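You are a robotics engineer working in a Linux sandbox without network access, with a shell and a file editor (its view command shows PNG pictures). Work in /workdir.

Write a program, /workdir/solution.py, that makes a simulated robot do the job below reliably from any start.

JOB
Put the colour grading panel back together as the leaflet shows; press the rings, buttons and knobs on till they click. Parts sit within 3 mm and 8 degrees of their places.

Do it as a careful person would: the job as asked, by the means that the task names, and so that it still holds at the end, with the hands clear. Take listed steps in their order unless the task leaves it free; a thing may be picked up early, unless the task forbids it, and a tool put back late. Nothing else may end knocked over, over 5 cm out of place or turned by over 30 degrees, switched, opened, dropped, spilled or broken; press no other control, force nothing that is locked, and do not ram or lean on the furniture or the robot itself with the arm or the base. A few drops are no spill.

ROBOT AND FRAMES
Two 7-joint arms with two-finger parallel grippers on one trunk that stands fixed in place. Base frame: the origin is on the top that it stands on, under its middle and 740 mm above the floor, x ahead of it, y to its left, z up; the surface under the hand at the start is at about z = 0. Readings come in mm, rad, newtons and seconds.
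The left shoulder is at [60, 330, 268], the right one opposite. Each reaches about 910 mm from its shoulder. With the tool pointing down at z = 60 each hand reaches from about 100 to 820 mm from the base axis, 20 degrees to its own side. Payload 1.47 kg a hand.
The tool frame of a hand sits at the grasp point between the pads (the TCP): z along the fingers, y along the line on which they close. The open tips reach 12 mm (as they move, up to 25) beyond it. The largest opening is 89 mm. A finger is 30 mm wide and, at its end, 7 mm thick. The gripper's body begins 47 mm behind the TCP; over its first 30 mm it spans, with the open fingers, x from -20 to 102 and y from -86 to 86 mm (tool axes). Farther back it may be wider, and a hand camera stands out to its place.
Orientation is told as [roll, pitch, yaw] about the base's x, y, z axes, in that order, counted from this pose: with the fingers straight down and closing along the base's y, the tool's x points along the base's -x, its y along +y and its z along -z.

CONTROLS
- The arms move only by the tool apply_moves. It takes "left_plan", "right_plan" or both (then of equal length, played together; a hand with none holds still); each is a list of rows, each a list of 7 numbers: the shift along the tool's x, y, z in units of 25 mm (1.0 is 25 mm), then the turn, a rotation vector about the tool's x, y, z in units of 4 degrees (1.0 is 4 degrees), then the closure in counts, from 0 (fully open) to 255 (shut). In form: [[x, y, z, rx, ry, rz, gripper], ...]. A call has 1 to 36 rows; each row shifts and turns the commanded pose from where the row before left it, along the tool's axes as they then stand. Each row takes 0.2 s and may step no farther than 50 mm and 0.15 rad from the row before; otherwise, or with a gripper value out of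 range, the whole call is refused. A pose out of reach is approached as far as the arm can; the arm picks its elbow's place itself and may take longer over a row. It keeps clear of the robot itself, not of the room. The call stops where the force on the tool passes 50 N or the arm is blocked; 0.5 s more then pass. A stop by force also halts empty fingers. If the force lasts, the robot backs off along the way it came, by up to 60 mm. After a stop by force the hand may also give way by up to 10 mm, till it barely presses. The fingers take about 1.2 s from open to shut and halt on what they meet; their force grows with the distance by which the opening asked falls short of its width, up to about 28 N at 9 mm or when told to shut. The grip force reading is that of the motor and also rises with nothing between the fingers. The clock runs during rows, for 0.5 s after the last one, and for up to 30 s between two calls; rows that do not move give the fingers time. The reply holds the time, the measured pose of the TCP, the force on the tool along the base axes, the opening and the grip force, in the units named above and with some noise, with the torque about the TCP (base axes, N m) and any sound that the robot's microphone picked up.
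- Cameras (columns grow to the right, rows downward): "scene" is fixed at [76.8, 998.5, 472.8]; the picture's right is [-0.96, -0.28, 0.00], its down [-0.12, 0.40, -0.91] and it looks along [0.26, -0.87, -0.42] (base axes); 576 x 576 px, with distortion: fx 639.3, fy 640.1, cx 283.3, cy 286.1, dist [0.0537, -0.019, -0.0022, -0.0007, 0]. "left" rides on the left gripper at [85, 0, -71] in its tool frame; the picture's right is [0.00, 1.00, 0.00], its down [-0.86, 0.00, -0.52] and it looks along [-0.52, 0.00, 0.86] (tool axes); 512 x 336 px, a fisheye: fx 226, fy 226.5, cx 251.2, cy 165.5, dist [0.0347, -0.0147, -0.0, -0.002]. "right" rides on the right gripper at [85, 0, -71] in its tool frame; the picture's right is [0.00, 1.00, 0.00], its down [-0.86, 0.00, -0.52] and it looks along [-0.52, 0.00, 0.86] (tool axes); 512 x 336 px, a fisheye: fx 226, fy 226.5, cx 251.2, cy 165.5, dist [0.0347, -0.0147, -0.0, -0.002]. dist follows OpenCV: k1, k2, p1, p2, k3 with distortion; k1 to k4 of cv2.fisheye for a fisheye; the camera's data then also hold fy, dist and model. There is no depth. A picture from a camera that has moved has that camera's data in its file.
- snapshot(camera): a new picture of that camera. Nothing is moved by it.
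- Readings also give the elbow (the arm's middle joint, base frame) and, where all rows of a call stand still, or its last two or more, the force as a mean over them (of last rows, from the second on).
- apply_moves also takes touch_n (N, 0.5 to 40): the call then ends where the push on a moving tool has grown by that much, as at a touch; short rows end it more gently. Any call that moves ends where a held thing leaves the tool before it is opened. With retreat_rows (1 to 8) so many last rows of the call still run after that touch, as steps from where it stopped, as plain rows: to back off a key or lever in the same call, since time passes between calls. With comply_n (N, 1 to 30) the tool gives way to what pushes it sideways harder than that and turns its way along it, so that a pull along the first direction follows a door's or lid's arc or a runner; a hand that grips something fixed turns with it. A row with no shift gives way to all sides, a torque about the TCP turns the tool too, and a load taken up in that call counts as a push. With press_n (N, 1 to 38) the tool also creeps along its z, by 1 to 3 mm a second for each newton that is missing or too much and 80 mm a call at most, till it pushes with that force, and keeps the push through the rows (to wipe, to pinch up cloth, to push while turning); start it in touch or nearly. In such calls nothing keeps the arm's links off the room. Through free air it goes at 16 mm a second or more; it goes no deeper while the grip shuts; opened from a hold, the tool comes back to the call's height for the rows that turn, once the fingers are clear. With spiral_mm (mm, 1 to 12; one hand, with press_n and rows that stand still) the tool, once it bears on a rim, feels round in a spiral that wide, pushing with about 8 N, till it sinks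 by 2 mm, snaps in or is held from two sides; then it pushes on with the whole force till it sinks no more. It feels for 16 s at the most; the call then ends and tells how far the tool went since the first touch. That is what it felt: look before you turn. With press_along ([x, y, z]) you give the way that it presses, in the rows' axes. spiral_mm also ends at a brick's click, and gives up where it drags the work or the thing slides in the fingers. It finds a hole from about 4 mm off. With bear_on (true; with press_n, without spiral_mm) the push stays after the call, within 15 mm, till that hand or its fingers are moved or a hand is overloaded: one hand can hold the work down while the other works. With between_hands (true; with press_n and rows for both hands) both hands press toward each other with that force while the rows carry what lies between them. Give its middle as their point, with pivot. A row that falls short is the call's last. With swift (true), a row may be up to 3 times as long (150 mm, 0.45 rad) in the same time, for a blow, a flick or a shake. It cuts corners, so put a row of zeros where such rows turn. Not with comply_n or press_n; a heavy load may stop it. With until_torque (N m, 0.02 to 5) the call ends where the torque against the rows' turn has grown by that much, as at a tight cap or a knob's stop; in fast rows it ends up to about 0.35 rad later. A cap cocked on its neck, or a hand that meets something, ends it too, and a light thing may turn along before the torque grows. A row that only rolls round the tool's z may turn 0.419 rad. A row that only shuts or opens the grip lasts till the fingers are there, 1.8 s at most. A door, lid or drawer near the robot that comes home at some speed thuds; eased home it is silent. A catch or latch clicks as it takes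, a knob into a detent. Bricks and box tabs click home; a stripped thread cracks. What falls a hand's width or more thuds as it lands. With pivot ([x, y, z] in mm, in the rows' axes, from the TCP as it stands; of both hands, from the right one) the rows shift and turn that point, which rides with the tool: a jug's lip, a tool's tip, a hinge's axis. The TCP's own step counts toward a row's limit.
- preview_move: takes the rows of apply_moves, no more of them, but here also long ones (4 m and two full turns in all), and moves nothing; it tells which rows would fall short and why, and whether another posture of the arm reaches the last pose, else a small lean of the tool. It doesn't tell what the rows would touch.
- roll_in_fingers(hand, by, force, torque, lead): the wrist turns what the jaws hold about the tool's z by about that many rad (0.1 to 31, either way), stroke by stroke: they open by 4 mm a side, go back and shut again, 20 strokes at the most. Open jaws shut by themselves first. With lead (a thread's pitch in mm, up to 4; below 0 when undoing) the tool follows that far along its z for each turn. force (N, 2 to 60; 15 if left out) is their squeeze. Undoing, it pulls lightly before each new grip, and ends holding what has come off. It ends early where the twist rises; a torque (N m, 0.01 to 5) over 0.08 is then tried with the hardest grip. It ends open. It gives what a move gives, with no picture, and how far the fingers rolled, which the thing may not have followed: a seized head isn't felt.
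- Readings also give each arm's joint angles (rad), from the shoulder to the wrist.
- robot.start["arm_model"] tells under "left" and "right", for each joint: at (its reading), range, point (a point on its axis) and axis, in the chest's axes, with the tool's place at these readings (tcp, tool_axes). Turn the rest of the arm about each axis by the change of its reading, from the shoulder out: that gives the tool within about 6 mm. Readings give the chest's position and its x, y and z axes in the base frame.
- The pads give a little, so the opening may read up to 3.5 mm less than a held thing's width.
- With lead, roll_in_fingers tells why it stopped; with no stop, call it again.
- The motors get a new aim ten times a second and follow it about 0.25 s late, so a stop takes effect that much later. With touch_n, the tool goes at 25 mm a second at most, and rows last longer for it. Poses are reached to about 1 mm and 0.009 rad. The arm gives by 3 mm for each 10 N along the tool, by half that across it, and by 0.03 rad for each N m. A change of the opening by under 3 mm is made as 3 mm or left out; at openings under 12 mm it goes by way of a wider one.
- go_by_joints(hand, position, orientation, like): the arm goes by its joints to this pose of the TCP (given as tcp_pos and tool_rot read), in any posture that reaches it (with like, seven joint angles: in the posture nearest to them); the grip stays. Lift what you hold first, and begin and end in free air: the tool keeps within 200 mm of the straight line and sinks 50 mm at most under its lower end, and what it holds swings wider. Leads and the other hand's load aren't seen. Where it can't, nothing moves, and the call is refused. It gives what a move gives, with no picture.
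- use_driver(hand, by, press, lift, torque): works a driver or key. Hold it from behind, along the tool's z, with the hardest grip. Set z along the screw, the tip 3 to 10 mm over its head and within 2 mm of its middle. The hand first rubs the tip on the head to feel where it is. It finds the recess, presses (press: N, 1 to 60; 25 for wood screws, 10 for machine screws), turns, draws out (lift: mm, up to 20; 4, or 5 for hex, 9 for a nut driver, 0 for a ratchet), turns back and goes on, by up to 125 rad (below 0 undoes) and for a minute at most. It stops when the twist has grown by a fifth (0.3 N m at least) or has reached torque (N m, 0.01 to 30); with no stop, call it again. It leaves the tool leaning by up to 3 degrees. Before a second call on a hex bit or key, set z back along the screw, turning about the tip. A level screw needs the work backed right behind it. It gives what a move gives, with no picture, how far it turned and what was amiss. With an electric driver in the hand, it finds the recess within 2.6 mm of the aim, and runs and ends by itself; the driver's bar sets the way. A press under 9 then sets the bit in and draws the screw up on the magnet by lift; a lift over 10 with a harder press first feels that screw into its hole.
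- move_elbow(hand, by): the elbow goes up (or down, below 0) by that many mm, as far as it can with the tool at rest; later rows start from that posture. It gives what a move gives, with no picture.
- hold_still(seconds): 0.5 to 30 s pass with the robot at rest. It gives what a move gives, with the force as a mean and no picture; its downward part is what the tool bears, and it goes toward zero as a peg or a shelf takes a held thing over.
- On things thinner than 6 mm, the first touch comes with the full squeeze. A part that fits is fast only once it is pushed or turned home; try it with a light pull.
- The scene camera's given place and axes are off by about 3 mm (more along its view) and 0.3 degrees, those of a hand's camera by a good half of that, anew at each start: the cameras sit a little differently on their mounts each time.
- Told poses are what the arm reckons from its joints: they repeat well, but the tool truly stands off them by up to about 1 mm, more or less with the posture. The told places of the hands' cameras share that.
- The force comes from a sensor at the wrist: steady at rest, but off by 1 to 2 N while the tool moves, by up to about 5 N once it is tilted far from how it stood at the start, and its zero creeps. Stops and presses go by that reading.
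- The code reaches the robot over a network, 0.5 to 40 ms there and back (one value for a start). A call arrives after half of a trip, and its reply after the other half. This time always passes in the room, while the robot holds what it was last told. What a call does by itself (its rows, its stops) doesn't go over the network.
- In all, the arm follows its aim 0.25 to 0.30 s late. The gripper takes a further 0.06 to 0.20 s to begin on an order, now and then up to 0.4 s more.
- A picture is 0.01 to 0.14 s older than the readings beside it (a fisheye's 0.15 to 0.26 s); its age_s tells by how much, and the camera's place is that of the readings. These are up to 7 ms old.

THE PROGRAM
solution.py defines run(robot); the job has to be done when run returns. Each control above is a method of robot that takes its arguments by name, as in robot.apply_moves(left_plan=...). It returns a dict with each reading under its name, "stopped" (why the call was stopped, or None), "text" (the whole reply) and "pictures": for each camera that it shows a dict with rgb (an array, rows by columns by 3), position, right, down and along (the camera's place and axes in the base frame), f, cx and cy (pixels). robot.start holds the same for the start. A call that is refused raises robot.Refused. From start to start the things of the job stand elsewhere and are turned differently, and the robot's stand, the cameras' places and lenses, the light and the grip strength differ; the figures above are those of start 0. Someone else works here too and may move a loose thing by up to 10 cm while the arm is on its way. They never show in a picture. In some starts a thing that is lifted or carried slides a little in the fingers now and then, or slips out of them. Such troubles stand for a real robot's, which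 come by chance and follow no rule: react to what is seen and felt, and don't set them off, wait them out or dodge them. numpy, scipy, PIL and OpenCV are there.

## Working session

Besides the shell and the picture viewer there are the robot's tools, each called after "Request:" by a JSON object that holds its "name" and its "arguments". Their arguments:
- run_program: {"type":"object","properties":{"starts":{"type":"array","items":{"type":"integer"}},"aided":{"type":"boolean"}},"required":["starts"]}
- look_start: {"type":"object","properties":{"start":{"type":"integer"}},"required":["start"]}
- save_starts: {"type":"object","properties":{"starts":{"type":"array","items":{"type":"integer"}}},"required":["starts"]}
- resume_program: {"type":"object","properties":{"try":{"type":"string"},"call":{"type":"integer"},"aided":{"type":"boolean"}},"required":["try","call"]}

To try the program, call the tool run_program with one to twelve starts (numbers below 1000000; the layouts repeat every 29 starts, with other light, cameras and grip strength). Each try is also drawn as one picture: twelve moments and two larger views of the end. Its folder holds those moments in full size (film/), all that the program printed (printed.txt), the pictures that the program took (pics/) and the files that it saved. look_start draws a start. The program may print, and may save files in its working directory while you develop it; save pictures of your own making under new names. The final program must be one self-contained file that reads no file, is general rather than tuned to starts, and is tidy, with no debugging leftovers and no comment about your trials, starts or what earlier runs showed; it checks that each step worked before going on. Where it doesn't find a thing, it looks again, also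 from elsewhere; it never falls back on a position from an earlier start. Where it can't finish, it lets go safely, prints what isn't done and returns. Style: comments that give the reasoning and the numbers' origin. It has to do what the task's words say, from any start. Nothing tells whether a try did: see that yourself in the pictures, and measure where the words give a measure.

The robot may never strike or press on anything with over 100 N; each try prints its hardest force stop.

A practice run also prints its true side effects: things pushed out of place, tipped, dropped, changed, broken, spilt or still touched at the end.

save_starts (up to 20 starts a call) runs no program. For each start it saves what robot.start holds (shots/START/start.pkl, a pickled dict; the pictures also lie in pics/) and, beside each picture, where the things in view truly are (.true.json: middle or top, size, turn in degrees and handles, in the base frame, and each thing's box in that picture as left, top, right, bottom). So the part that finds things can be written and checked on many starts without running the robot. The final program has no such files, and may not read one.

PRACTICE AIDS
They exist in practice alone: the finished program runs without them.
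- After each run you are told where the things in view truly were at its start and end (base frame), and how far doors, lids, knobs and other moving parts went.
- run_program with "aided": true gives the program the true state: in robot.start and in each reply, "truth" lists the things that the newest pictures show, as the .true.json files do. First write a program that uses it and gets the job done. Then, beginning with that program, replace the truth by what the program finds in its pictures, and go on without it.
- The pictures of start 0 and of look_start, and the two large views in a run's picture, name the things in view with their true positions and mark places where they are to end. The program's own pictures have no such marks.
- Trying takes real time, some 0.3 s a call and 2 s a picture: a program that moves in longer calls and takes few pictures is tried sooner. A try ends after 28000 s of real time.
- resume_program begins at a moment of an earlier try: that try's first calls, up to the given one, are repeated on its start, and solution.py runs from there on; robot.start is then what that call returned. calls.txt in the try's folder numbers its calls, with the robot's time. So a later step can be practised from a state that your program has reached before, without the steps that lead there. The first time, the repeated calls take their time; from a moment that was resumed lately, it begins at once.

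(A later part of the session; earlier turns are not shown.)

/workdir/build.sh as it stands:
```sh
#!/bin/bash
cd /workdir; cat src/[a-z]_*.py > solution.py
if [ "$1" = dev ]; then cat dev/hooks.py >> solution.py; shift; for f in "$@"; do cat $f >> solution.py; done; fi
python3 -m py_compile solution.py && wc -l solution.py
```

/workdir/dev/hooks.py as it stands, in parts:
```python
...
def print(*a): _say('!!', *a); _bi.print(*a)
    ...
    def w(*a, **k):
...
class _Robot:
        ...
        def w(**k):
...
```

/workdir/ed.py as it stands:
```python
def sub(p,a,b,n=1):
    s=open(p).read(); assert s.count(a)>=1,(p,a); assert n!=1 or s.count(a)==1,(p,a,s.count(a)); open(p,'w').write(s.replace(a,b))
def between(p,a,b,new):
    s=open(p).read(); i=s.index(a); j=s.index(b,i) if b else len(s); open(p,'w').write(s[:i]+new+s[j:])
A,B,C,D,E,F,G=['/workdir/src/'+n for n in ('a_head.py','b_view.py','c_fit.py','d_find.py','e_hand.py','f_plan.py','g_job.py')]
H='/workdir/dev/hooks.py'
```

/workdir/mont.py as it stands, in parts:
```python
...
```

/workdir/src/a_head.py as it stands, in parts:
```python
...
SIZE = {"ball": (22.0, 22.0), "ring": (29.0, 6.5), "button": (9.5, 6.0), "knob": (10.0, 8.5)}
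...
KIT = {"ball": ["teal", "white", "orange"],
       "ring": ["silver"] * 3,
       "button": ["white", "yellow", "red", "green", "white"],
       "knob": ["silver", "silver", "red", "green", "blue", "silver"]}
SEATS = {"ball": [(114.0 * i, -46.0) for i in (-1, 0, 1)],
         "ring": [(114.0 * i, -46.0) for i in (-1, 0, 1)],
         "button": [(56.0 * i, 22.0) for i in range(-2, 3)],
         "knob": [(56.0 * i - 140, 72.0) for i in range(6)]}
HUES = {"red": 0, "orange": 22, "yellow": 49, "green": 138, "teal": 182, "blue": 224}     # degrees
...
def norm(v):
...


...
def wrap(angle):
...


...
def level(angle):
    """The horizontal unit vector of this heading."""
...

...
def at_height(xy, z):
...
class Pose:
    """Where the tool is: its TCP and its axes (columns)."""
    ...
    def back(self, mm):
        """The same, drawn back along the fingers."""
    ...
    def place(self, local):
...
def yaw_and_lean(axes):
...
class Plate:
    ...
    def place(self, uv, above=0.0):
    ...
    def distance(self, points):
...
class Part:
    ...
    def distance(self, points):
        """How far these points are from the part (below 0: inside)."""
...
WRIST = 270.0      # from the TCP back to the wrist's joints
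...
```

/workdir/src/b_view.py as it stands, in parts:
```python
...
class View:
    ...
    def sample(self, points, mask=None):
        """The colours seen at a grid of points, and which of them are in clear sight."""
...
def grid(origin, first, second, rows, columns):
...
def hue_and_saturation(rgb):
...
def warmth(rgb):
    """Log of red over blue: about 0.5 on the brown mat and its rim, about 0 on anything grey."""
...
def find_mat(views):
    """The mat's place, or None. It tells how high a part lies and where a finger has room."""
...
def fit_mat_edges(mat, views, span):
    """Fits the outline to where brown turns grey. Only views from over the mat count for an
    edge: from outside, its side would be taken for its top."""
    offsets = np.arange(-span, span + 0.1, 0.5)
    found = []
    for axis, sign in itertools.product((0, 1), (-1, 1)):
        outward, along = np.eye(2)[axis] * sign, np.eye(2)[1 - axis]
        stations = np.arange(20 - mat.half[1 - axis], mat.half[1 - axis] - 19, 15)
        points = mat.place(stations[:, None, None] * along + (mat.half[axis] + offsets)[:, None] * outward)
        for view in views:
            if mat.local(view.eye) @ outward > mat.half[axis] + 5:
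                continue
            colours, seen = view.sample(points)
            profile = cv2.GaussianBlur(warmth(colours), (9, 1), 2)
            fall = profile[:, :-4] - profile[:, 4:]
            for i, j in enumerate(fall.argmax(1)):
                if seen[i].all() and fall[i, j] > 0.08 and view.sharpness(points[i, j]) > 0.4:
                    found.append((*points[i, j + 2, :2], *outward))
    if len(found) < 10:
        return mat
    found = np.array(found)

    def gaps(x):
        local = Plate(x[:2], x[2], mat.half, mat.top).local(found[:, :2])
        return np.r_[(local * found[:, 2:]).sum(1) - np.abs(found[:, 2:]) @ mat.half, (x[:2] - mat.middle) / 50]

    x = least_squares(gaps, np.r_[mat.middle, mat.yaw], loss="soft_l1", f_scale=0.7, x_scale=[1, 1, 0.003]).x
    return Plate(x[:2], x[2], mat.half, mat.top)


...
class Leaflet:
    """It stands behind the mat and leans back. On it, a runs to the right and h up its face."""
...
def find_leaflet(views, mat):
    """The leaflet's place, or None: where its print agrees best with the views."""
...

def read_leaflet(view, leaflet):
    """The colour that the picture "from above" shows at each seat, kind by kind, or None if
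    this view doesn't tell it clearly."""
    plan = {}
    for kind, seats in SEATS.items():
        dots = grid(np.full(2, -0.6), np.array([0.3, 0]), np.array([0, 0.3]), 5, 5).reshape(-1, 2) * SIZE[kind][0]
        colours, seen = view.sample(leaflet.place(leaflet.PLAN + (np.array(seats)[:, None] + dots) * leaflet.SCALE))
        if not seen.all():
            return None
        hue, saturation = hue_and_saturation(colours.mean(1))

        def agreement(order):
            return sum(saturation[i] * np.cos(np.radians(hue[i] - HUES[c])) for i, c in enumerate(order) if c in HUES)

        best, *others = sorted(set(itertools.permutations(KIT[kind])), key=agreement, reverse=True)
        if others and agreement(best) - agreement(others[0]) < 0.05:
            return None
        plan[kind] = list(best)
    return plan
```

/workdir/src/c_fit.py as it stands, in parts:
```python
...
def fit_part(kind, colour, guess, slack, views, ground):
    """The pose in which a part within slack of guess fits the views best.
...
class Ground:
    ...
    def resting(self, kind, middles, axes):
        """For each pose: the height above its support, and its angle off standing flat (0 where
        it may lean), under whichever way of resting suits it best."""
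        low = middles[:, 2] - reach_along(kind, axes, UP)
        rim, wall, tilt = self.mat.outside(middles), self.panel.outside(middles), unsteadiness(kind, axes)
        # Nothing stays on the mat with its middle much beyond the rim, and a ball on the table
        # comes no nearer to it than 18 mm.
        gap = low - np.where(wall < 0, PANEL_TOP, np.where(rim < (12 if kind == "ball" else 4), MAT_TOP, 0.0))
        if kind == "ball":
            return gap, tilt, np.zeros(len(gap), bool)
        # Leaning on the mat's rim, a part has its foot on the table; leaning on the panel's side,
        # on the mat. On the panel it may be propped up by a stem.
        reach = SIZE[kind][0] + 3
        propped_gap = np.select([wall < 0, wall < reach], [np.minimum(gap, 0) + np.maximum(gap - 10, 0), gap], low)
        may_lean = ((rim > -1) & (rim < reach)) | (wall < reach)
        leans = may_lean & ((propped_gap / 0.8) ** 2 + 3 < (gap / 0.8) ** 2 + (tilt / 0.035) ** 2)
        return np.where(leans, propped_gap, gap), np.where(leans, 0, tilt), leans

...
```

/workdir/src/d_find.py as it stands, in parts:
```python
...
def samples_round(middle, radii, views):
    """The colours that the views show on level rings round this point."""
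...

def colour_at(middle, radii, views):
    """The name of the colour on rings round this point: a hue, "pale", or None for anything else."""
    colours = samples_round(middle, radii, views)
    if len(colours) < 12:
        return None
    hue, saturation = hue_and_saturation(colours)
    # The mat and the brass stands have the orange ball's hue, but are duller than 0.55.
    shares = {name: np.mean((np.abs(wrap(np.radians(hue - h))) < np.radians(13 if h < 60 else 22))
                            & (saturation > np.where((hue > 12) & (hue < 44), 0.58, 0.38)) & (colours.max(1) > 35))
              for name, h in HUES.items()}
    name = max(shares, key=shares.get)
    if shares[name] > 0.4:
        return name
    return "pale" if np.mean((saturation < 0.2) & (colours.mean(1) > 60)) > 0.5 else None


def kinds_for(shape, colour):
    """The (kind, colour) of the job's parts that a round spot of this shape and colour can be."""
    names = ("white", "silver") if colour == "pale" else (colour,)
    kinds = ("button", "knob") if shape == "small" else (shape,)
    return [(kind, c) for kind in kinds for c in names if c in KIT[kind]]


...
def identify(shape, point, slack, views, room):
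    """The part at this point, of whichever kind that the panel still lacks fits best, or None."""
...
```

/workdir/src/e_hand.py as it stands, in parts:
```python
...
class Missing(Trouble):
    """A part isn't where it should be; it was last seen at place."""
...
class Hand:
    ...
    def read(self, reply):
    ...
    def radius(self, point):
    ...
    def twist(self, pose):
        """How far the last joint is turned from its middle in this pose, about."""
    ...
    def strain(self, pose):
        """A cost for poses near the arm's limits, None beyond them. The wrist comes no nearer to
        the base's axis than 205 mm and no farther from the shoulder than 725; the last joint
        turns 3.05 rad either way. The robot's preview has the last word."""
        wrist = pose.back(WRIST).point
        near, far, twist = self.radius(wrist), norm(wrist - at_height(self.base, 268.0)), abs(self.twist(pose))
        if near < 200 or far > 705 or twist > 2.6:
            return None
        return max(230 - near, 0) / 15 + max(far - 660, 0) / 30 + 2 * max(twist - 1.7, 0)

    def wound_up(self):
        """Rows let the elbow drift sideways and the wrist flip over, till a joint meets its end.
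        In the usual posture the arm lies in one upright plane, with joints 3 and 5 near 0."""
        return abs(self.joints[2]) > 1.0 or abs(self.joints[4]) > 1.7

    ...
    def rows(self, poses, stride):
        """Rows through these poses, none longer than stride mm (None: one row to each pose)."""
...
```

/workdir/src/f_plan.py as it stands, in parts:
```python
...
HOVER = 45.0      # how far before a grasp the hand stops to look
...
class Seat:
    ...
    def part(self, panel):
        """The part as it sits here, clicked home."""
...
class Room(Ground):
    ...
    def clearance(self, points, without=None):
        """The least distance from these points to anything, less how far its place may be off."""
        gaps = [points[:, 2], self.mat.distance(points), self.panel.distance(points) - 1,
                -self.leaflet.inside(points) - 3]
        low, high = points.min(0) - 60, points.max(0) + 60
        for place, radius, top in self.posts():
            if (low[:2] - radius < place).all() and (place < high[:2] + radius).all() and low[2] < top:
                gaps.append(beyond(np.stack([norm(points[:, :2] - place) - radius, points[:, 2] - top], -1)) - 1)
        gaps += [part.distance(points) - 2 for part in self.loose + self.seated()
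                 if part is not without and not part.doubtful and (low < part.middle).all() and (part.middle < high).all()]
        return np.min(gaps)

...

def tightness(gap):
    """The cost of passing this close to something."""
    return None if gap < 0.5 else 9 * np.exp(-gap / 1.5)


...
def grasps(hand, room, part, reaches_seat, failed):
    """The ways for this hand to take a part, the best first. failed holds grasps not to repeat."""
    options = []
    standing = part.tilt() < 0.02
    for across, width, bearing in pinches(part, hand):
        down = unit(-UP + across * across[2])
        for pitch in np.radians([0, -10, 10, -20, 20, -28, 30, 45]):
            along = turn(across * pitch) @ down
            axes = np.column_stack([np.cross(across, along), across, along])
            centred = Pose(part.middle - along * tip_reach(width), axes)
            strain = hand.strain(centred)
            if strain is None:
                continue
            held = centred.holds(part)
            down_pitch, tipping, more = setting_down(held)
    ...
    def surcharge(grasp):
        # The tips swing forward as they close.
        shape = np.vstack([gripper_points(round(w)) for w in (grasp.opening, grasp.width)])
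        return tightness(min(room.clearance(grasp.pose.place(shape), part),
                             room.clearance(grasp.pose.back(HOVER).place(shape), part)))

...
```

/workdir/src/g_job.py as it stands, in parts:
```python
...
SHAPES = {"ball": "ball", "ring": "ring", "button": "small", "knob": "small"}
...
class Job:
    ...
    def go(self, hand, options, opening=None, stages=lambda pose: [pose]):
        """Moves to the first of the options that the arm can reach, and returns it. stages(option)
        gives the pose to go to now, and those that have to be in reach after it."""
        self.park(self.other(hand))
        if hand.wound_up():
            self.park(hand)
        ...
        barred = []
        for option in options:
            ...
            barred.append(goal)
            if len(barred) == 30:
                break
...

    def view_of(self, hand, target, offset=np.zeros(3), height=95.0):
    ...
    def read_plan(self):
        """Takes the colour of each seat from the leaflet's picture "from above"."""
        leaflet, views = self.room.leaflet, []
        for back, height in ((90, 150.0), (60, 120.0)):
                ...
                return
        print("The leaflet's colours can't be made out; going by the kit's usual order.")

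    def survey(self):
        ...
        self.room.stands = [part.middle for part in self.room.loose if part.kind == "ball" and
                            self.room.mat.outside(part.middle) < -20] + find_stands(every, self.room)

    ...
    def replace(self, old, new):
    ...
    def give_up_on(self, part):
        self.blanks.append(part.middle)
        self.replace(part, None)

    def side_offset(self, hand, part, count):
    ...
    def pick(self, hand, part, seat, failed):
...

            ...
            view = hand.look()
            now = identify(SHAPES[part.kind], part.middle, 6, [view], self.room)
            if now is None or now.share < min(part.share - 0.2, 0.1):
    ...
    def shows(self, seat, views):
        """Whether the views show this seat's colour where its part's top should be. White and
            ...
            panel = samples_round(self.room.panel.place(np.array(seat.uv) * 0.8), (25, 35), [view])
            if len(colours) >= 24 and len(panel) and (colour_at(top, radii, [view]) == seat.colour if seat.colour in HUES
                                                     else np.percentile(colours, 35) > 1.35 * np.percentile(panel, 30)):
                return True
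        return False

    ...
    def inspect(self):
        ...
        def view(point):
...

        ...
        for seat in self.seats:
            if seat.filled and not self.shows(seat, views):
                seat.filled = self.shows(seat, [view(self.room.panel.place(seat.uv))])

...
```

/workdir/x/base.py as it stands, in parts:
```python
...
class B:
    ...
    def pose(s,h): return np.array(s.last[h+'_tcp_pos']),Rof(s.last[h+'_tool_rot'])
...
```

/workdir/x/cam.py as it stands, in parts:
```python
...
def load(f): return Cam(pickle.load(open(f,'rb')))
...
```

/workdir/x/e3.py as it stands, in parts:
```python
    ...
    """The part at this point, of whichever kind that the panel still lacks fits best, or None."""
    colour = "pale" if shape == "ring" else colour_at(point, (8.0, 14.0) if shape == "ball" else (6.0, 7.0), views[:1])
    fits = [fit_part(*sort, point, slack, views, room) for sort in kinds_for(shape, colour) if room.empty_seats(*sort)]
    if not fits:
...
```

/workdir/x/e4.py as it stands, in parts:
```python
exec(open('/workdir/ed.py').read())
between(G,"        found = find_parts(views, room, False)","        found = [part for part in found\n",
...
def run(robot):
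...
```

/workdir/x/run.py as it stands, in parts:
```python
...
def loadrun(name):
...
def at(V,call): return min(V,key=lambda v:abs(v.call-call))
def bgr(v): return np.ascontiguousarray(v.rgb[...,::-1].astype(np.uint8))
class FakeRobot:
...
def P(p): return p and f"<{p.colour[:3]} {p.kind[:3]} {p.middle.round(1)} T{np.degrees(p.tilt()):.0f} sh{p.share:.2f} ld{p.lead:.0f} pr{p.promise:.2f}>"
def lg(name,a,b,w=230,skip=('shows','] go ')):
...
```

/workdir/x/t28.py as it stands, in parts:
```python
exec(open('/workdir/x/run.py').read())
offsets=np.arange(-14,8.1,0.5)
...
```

Request:
{"name": "run_program", "arguments": {"starts": [0], "aided": true}}

```text
start 0: the program ran to its end; ended at 42 s after 905 calls; force stops 0; side effects: none; picture: runs/014_start0/film.png
truly, at the start (base frame, mm): grading panel middle [340.0, 200.0, 33.0], turned -90.0 degrees; teal trackball middle [190.0, 347.0, 32.0], turned -168.0 degrees; white trackball middle [445.0, 445.0, 33.0], turned -90.0 degrees; orange trackball middle [196.0, 252.0, 32.0], turned 94.0 degrees; trackball ring middle [285.0, 518.0, 17.0], turned 96.0 degrees; trackball ring middle [360.0, 445.0, 17.0], turned -90.0 degrees; trackball ring middle [450.0, 535.0, 17.0], turned -90.0 degrees; silver panel knob middle [387.0, -156.0, 19.0], turned -28.0 degrees; silver panel knob middle [523.0, -129.0, 19.0], turned -106.0 degrees; red panel knob middle [540.0, -91.0, 10.0], turned 87.0 degrees; green panel knob middle [167.0, -15.0, 10.0], turned 87.0 degrees; blue panel knob middle [378.0, -99.0, 19.0], turned 26.0 degrees; silver panel knob middle [394.0, -202.0, 19.0], turned -29.0 degrees; white panel button middle [219.0, -53.0, 16.0], turned 98.0 degrees; yellow panel button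 middle [274.0, -32.0, 16.0], turned 8.0 degrees; red panel button middle [138.0, -194.0, 6.0], turned -82.0 degrees
truly, at the end (base frame, mm): grading panel middle [340.0, 200.0, 33.0], turned -90.0 degrees; teal trackball middle [190.0, 347.0, 32.0], turned -168.0 degrees; white trackball middle [445.0, 445.0, 33.0], turned -90.0 degrees; orange trackball middle [196.0, 252.0, 32.0], turned 94.0 degrees; trackball ring middle [285.0, 518.0, 17.0], turned 96.0 degrees; trackball ring middle [360.0, 445.0, 17.0], turned -90.0 degrees; trackball ring middle [450.0, 535.0, 17.0], turned -90.0 degrees; silver panel knob middle [387.0, -156.0, 19.0], turned -28.0 degrees; silver panel knob middle [523.0, -129.0, 19.0], turned -106.0 degrees; red panel knob middle [540.0, -91.0, 10.0], turned 87.0 degrees; green panel knob middle [167.0, -15.0, 10.0], turned 87.0 degrees; blue panel knob middle [378.0, -99.0, 19.0], turned 26.0 degrees; silver panel knob middle [394.0, -202.0, 19.0], turned -29.0 degrees; white panel button middle [219.0, -53.0, 16.0], turned 98.0 degrees; yellow panel button middle [274.0, -32.0, 16.0], turned 8.0 degrees; red panel button middle [138.0, -194.0, 6.0], turned -82.0 degrees
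clock 32 calls 5 pics 0 real 391 cpu 3
```

```bash
cd /workdir && cat > x/t29.py <<'E'
exec(open('/workdir/x/run.py').read())
import collections
D=pickle.load(open('runs/014_start0/prev.pkl','rb')); M=pickle.load(open('runs/014_start0/model.pkl','rb'))
print(M['right'])
h=Hand(FakeRobot(),'right'); cnt=collections.Counter(); rows=[]
for pt,ax,n,t in D:
    p=Pose(pt,ax); w=p.back(WRIST).point
    k='ok' if 'short' not in t else re.search(r'\(row \d+: (.*?);',t)[1]+('/other' if 'another posture' in t else '')
    cnt[k]+=1; rows.append((h.radius(w),w[2],abs(h.twist(p)),np.degrees(norm(yaw_and_lean(ax)[1])),h.radius(pt),k))
print(cnt); keys=list(cnt)
im=np.full((500,1000,3),255,np.uint8); cols=[(0,160,0),(0,0,255),(255,0,0),(0,160,255),(255,0,255),(0,0,0),(128,128,0),(128,128,128)]
keys.remove('ok'); keys=['ok']+keys; print(keys)
for r,z,tw,l,rt,k in rows:
    c=cols[keys.index(k)]
    cv2.circle(im,(int((r-160)*1.6),int(500-(z-100)*2.2)),3,c,-1); cv2.circle(im,(500+int((r-160)*1.6),int(490-tw*150)),3,c,-1)
for r in range(200,451,50):
    for o in (0,500): cv2.line(im,(o+int((r-160)*1.6),0),(o+int((r-160)*1.6),500),(200,200,200)); cv2.putText(im,str(r),(o+int((r-160)*1.6),495),0,.4,(0,0,0))
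cv2.imwrite('v/a.png',im)
E
python3 x/t29.py
```

```text
{'at': [0.64647, -0.16738, 0.04957, 1.88757, 0.00803, 1.4214, -2.4473], 'range': [[-3.05433, 3.05433], [-2.02458, 2.05949], [-3.05433, 3.05433], [-0.05236, 3.15905], [-3.05433, 3.05433], [-1.65806, 3.10669], [-3.05433, 3.05433]], 'point': [[60.0, -330.0, 0.0], [60.0, -330.0, 0.0], [21.0, -359.4, 288.9], [60.7, -326.2, 297.7], [329.5, -101.6, 323.3], [329.5, -101.6, 323.3], [387.9, -53.0, 226.3]], 'axis': [[0.0, 0.0, 1.0], [-0.6024, 0.7982, 0.0], [-0.133, -0.1004, 0.986], [-0.6407, 0.7677, -0.0083], [0.76, 0.6326, -0.149], [-0.6398, 0.7685, -0.0003], [0.0001, -0.0003, -1.0]], 'slides': [False, False, False, False, False, False, False], 'tcp': [387.9, -53.1, 76.5], 'tool_axes': [[-1.0, 0.0, -0.0001], [0.0, 1.0, -0.0003], [0.0001, -0.0003, -1.0]]}
Counter({'ok': 654, "the arm would meet the robot's body": 200, "the arm would meet the robot's body/other": 34, 'joint 4, 7 at its end (1 is at the shoulder)/other': 6, 'joint 4 at its end (1 is at the shoulder)/other': 4, 'joint 4, 7 at its end (1 is at the shoulder)': 1, 'joint 4 at its end (1 is at the shoulder)': 1})
['ok', "the arm would meet the robot's body", "the arm would meet the robot's body/other", 'joint 4, 7 at its end (1 is at the shoulder)', 'joint 4, 7 at its end (1 is at the shoulder)/other', 'joint 4 at its end (1 is at the shoulder)', 'joint 4 at its end (1 is at the shoulder)/other']
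```

View /workdir/v/a.png

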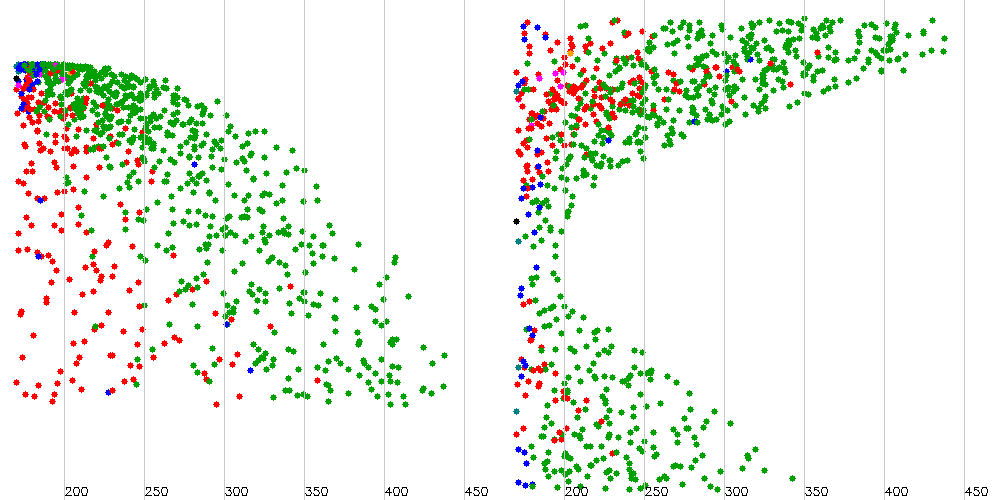

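```bash
cd /workdir && python3 - <<'E'
exec(open('/workdir/x/run.py').read())
tiles=[]
for n in ('013_start3','013_start19'):
    V,room=loadrun(n); lg(n,20,36,150,())
    for v in V[12:14]:
        lf=find_leaflet([v],room.mat); print(lf, room.leaflet); lf=lf or room.leaflet
        pts=lf.place(grid(np.array([40.,130]),np.array([0,-.35]),np.array([.35,0]),336,512)); im=v.sample(pts)[0][...,::-1].clip(0,255).astype(np.uint8).copy()
        for k in SEATS:
            for s in SEATS[k]:
                a,h=Leaflet.PLAN+np.array(s)*Leaflet.SCALE; cv2.circle(im,(int((a-40)/.35),int((130-h)/.35)),2,(255,0,255),-1)
        tiles.append(np.hstack([bgr(v),im]))
cv2.imwrite('v/a.png',cv2.resize(np.vstack(tiles),None,fx=.8,fy=.8,interpolation=cv2.INTER_AREA))
E
```

```text
[ 47.9 #28] go right -> <[428. 55.6 130. ] y-61 l0> [0.4, 0.3, 0.4, 1.9, -0.2, 0.9, -1.1]  
[ 52.1 #31] go right -> <[370.6 103.2 130. ] y162 l0> [0.8, 0.3, 0.2, 1.9, -0.1, 0.9, 1.3]  
[ 56.1 #34] go right -> <[521. -79. 150.] y-78 l0> [0.2, 0.3, 0.3, 1.9, -0.1, 0.9, -1.2]  
Leaflet(foot=array([554.95231199, 133.9494561 ]), yaw=np.float64(-0.005085396659723219)) Leaflet(foot=array([556.35572545, 133.45506395]), yaw=np.float64(0.016843667284754806))
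Leaflet(foot=array([554.45231199, 133.9494561 ]), yaw=np.float64(-0.0034187299930565516)) Leaflet(foot=array([556.35572545, 133.45506395]), yaw=np.float64(0.016843667284754806))
[ 40.9 #24] go right -> <[355.8 -89.6 130. ] y-67 l0> [0.4, -0.2, 0.3, 2.5, 0.1, 0.8, -1.3]  
[ 45.1 #27] go right -> <[303.3 -36.6 130. ] y156 l0> [0.3, -0.2, 0.6, 2.5, 0.1, 0.8, 1.2]  
[ 49.1 #30] go right -> <[ 505.6 -310.4 150. ] y-84 l0> [0.1, 0.0, -0.1, 2.3, 0.0, 0.9, -1.6]  
[ 50.7 #33] go right -> <[ 535.8 -309.9 120. ] y-84 l0> [0.1, 0.2, -0.1, 2.2, 0.0, 0.8, -1.6]  
[ 50.7 #34] !! The leaflet's colours can't be made out; going by the kit's usual order. 
Leaflet(foot=array([548.41711632, -96.48311522]), yaw=np.float64(0.01586250358729604)) Leaflet(foot=array([549.2219983 , -96.66625574]), yaw=np.float64(0.01684726723043582))
Leaflet(foot=array([548.91711632, -95.98311522]), yaw=np.float64(0.012529170253962708)) Leaflet(foot=array([549.2219983 , -96.66625574]), yaw=np.float64(0.01684726723043582))
```

View /workdir/v/a.png

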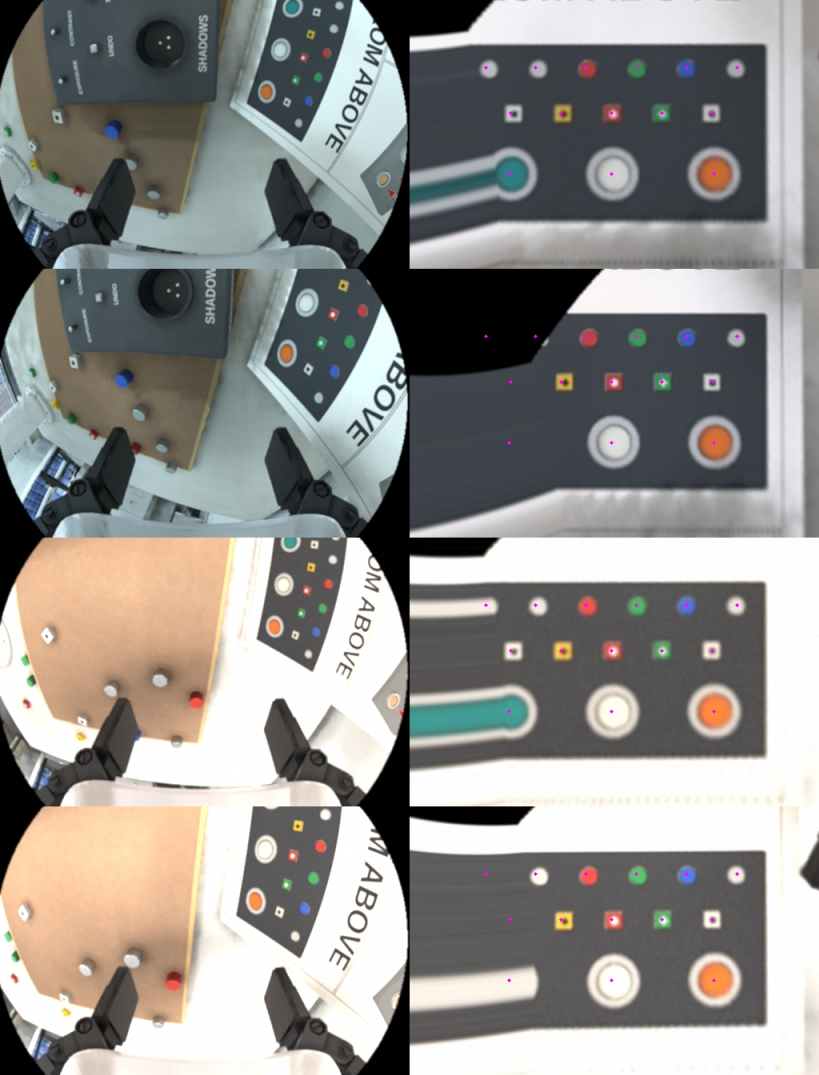

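```bash
cd /workdir && cat > x/e5.py <<'EOF'
exec(open('/workdir/ed.py').read())
# mat edge
sub(B,'''    """Fits the outline to where brown turns grey. Only views from over the mat count for an
    edge: from outside, its side would be taken for its top."""''',
'''    """Fits the outline to where brown turns grey; the bright table bleeds 1.5 mm into the pale rim.
    Only views from over the mat count for an edge: from outside, its side would be taken for its top."""''')
sub(B,'''            profile = cv2.GaussianBlur(warmth(colours), (9, 1), 2)
            fall = profile[:, :-4] - profile[:, 4:]
''','''            profile = cv2.GaussianBlur(colours[..., 0] - colours[..., 2], (9, 1), 2)
            fall = (profile[:, :-4] - profile[:, 4:]) / (colours.mean(-1).min(1, keepdims=True) + 8)
''')
sub(B,"np.abs(found[:, 2:]) @ mat.half, (x","np.abs(found[:, 2:]) @ mat.half + 1.5, (x")
sub(C,"reach = SIZE[kind][0] + 3\n","reach = SIZE[kind][0] + 7\n")
sub(F,"self.mat.distance(points), self.panel","self.mat.distance(points) - 0.5, self.panel")
# leaflet
sub(B,'''def read_leaflet(view, leaflet):
    """The colour that the picture "from above" shows at each seat, kind by kind, or None if
    this view doesn't tell it clearly."""''','''def read_leaflet(views, leaflet):
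    """The colour that the picture "from above" shows at each seat, kind by kind, or None if
    these views don't tell it clearly."""''')
sub(B,'''        colours, seen = view.sample(leaflet.place(leaflet.PLAN + (np.array(seats)[:, None] + dots) * leaflet.SCALE))
        if not seen.all():
            return None
        hue, saturation = hue_and_saturation(colours.mean(1))
''','''        points = leaflet.place(leaflet.PLAN + (np.array(seats)[:, None] + dots) * leaflet.SCALE)
        colours, seen = map(np.hstack, zip(*(view.sample(points) for view in views)))
        if seen.sum(1).min() < len(dots):
            return None
        hue, saturation = hue_and_saturation((colours * seen[..., None]).sum(1) / seen.sum(1)[:, None])
''')
between(G,"        leaflet, views = self.room.leaflet, []","        print(\"The leaflet's",
'''        leaflet = self.room.leaflet
        for hand in (self.right, self.left):
            with contextlib.suppress(Trouble):
                views = [self.view_of(hand, leaflet.place(leaflet.PLAN + (aside, 0)), -level(leaflet.yaw) * 90, 150.0)
                         for aside in (45, -45)]
                if plan := read_leaflet(views, find_leaflet(views, self.room.mat) or leaflet):
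                    for seat, colour in zip(self.seats, itertools.chain(*plan.values())):
                        seat.colour = colour
                    return
''')
# colours
between(D,"def colour_at(","def kinds_for(",
'''def colour_at(middle, radii, views, names):
    """The colour on rings round this point: one of the named hues, "pale", or None for anything else."""
    colours = samples_round(middle, radii, views)
    if len(colours) < 12:
        return None
    hue, saturation = hue_and_saturation(colours)
    # The mat and the brass stands have the orange ball's hue, but are duller than 0.55.
    vivid = (saturation > np.where((hue > 12) & (hue < 44), 0.58, 0.38)) & (colours.max(1) > 35)
    for name in sorted(set(names) & set(HUES)):
        if np.mean(vivid & (np.abs(wrap(np.radians(hue - HUES[name]))) < np.radians(20))) > 0.4:
            return name
    return "pale" if np.mean((saturation < 0.2) & (colours.mean(1) > 60)) > 0.5 else None


''')
sub(D,'''    colour = "pale" if shape == "ring" else colour_at(point, (8.0, 14.0) if shape == "ball" else (6.0, 7.0), views[:1])
''','''    radii, names = ((8.0, 14.0), KIT["ball"]) if shape == "ball" else ((6.0, 7.0), KIT["button"] + KIT["knob"])
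    colour = "pale" if shape == "ring" else colour_at(point, radii, views[:1], names)
''')
sub(G,'''            if len(colours) >= 24 and len(panel) and (colour_at(top, radii, [view]) == seat.colour if seat.colour in HUES
                                                     else np.percentile(colours, 35) > 1.35 * np.percentile(panel, 30)):
                return True
''','''            if len(colours) < 24 or not len(panel):
                continue
            if seat.colour in HUES:
                if colour_at(top, radii, [view], [seat.colour]) == seat.colour:
                    return True
            elif np.percentile(colours, 35) > 1.35 * np.percentile(panel, 30):
                return True
''')
# reach
between(E,'''        """A cost for poses near the arm's limits''',"    def wound_up(",
'''        """A cost for poses near the arm's limits, None beyond them. The wrist comes no nearer to
        the base's axis than 185 to 250 mm, by its height, and no farther from the shoulder than 725;
        the last joint turns 3.05 rad either way. The robot's preview has the last word."""
        wrist = pose.back(WRIST).point
        near, far, twist = self.radius(wrist), norm(wrist - at_height(self.base, 268.0)), abs(self.twist(pose))
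        near -= np.clip(0.7 * (290 - wrist[2]), 0, 50)
        if near < 180 or far > 705:
            return None
        return (max(230 - near, 0) / 15 + max(205 - near, 0) / 4 + max(far - 660, 0) / 30
                + 2 * max(twist - 1.7, 0) + 10 * max(twist - 2.6, 0))

''')
sub(F,"np.radians([0, -10, 10, -20, 20, -28, 30, 45])","np.radians([0, -10, 10, -20, 20, -27, 30, 40, 50, 60])")
sub(F,'''def tightness(gap):
    """The cost of passing this close to something."""
    return None if gap < 0.5 else 9 * np.exp(-gap / 1.5)''','''def tightness(gap, caution=1):
    """The cost of passing this close to something."""
    return None if gap < 0.5 else 9 * caution * np.exp(-gap / (1.5 * caution))''')
sub(F,"room.clearance(grasp.pose.back(HOVER).place(shape), part)))","room.clearance(grasp.pose.back(HOVER).place(shape), part)), 1 + len(failed))")
sub(G,"len(barred) == 30","len(barred) == 50")
# last look
between(G,"            now = identify(SHAPES[part.kind], part.middle, 6, [view], self.room)","                self.replace(part, None)\n                raise Missing(part, part.middle, \"is no longer",
'''            now = fit_part(part.kind, part.colour, part.middle, 6, [view], self.room)
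            # In the gripper's shadow a pale part hardly shows; an empty spot gives less than -0.1.
            if now.share < min(part.share - 0.3, -0.08):
''')
sub(G,'''            if seat.filled and not self.shows(seat, views):''','''            locked_in = seat.kind == "ball" and all(s.filled for s in self.seats if s.uv == seat.uv)
            if seat.filled and not locked_in and not self.shows(seat, views):''')
EOF
python3 x/e5.py; sed -i 's/room.mat.outside(/room.mat.outside(/' src/g_job.py; cat > x/t30.py <<'E'
exec(open('/workdir/x/run.py').read())
for n in sorted(glob.glob('runs/013_*')):
    V,room=loadrun(n[5:]); m=fit_mat_edges(find_mat(V[:10]),V[:10],8); print(n,m.middle.round(1).tolist(),round(np.degrees(m.yaw),2))
V,room=loadrun('013_start19'); room.mat=fit_mat_edges(room.mat,V[:10],8)
for cs in ((190,),(190,193),(211,),(211,214),(235,),(235,238,241,244),(271,),(283,)):
    print(cs,P(identify('small',np.array([177,-369.5,10]),9,[at(V,c) for c in cs],room)))
print([colour_at(np.array([222,-18,59.6]),(4,9),[at(V,c)],['orange']) for c in (169,429,432)])
# empty spots at hover distance
V,room=loadrun('013_start7'); v=at(V,326)
print([round(fit_part('button','white',np.array([117+dx,-192+dy,6.]),6,[v],room).share,2) for dx,dy in ((0,0),(35,0),(0,40),(-35,10),(30,40),(65,0))])
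V,room=loadrun('013_start8')
print(P(fit_part('knob','silver',np.array([462.2,-317.1,18.8]),6,[at(V,495)],room)),P(fit_part('button','white',np.array([178.9,-153.7,11.2]),6,[at(V,185)],room)))
E
python3 x/t30.py
```

```text
runs/013_start0 [359.8, 200.4] -0.06
runs/013_start18 [359.6, 100.3] -0.03
runs/013_start19 [360.4, -98.8] 0.13
runs/013_start2 [359.5, -0.4] 0.17
runs/013_start26 [359.7, 0.3] 0.02
runs/013_start3 [359.7, 101.3] 0.26
runs/013_start7 [359.9, 49.0] -0.02
runs/013_start8 [360.4, 100.0] -0.15
(190,) <gre but [ 177.4 -368.8   10.6] T35 sh0.27 ld15 pr0.00>
(190, 193) <gre but [ 177.1 -369.1   10.3] T33 sh0.24 ld26 pr0.00>
(211,) <gre but [ 177.3 -369.6   11. ] T41 sh0.26 ld12 pr0.00>
(211, 214) <gre but [ 177.1 -370.    10.8] T39 sh0.22 ld14 pr0.00>
(235,) <gre but [ 177.2 -369.2   10.3] T35 sh0.26 ld15 pr0.00>
(235, 238, 241, 244) <gre but [ 177.1 -369.3   10.6] T34 sh0.20 ld35 pr0.00>
(271,) <gre but [ 176.5 -369.7   11. ] T40 sh0.24 ld9 pr0.00>
(283,) <gre but [ 176.2 -370.6   10. ] T24 sh0.26 ld0 pr0.00>
['orange', 'orange', 'orange']
[np.float64(0.08), np.float64(-0.2), np.float64(-0.16), np.float64(-0.2), np.float64(-0.21), np.float64(-0.12)]
<sil kno [ 462.5 -316.9   18.8] T0 sh0.07 ld6 pr0.00> <whi but [ 175.9 -155.8   10.5] T145 sh0.02 ld0 pr0.00>
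```

```bash
cd /workdir && ./build.sh dev
```

```text
2226 solution.py
```

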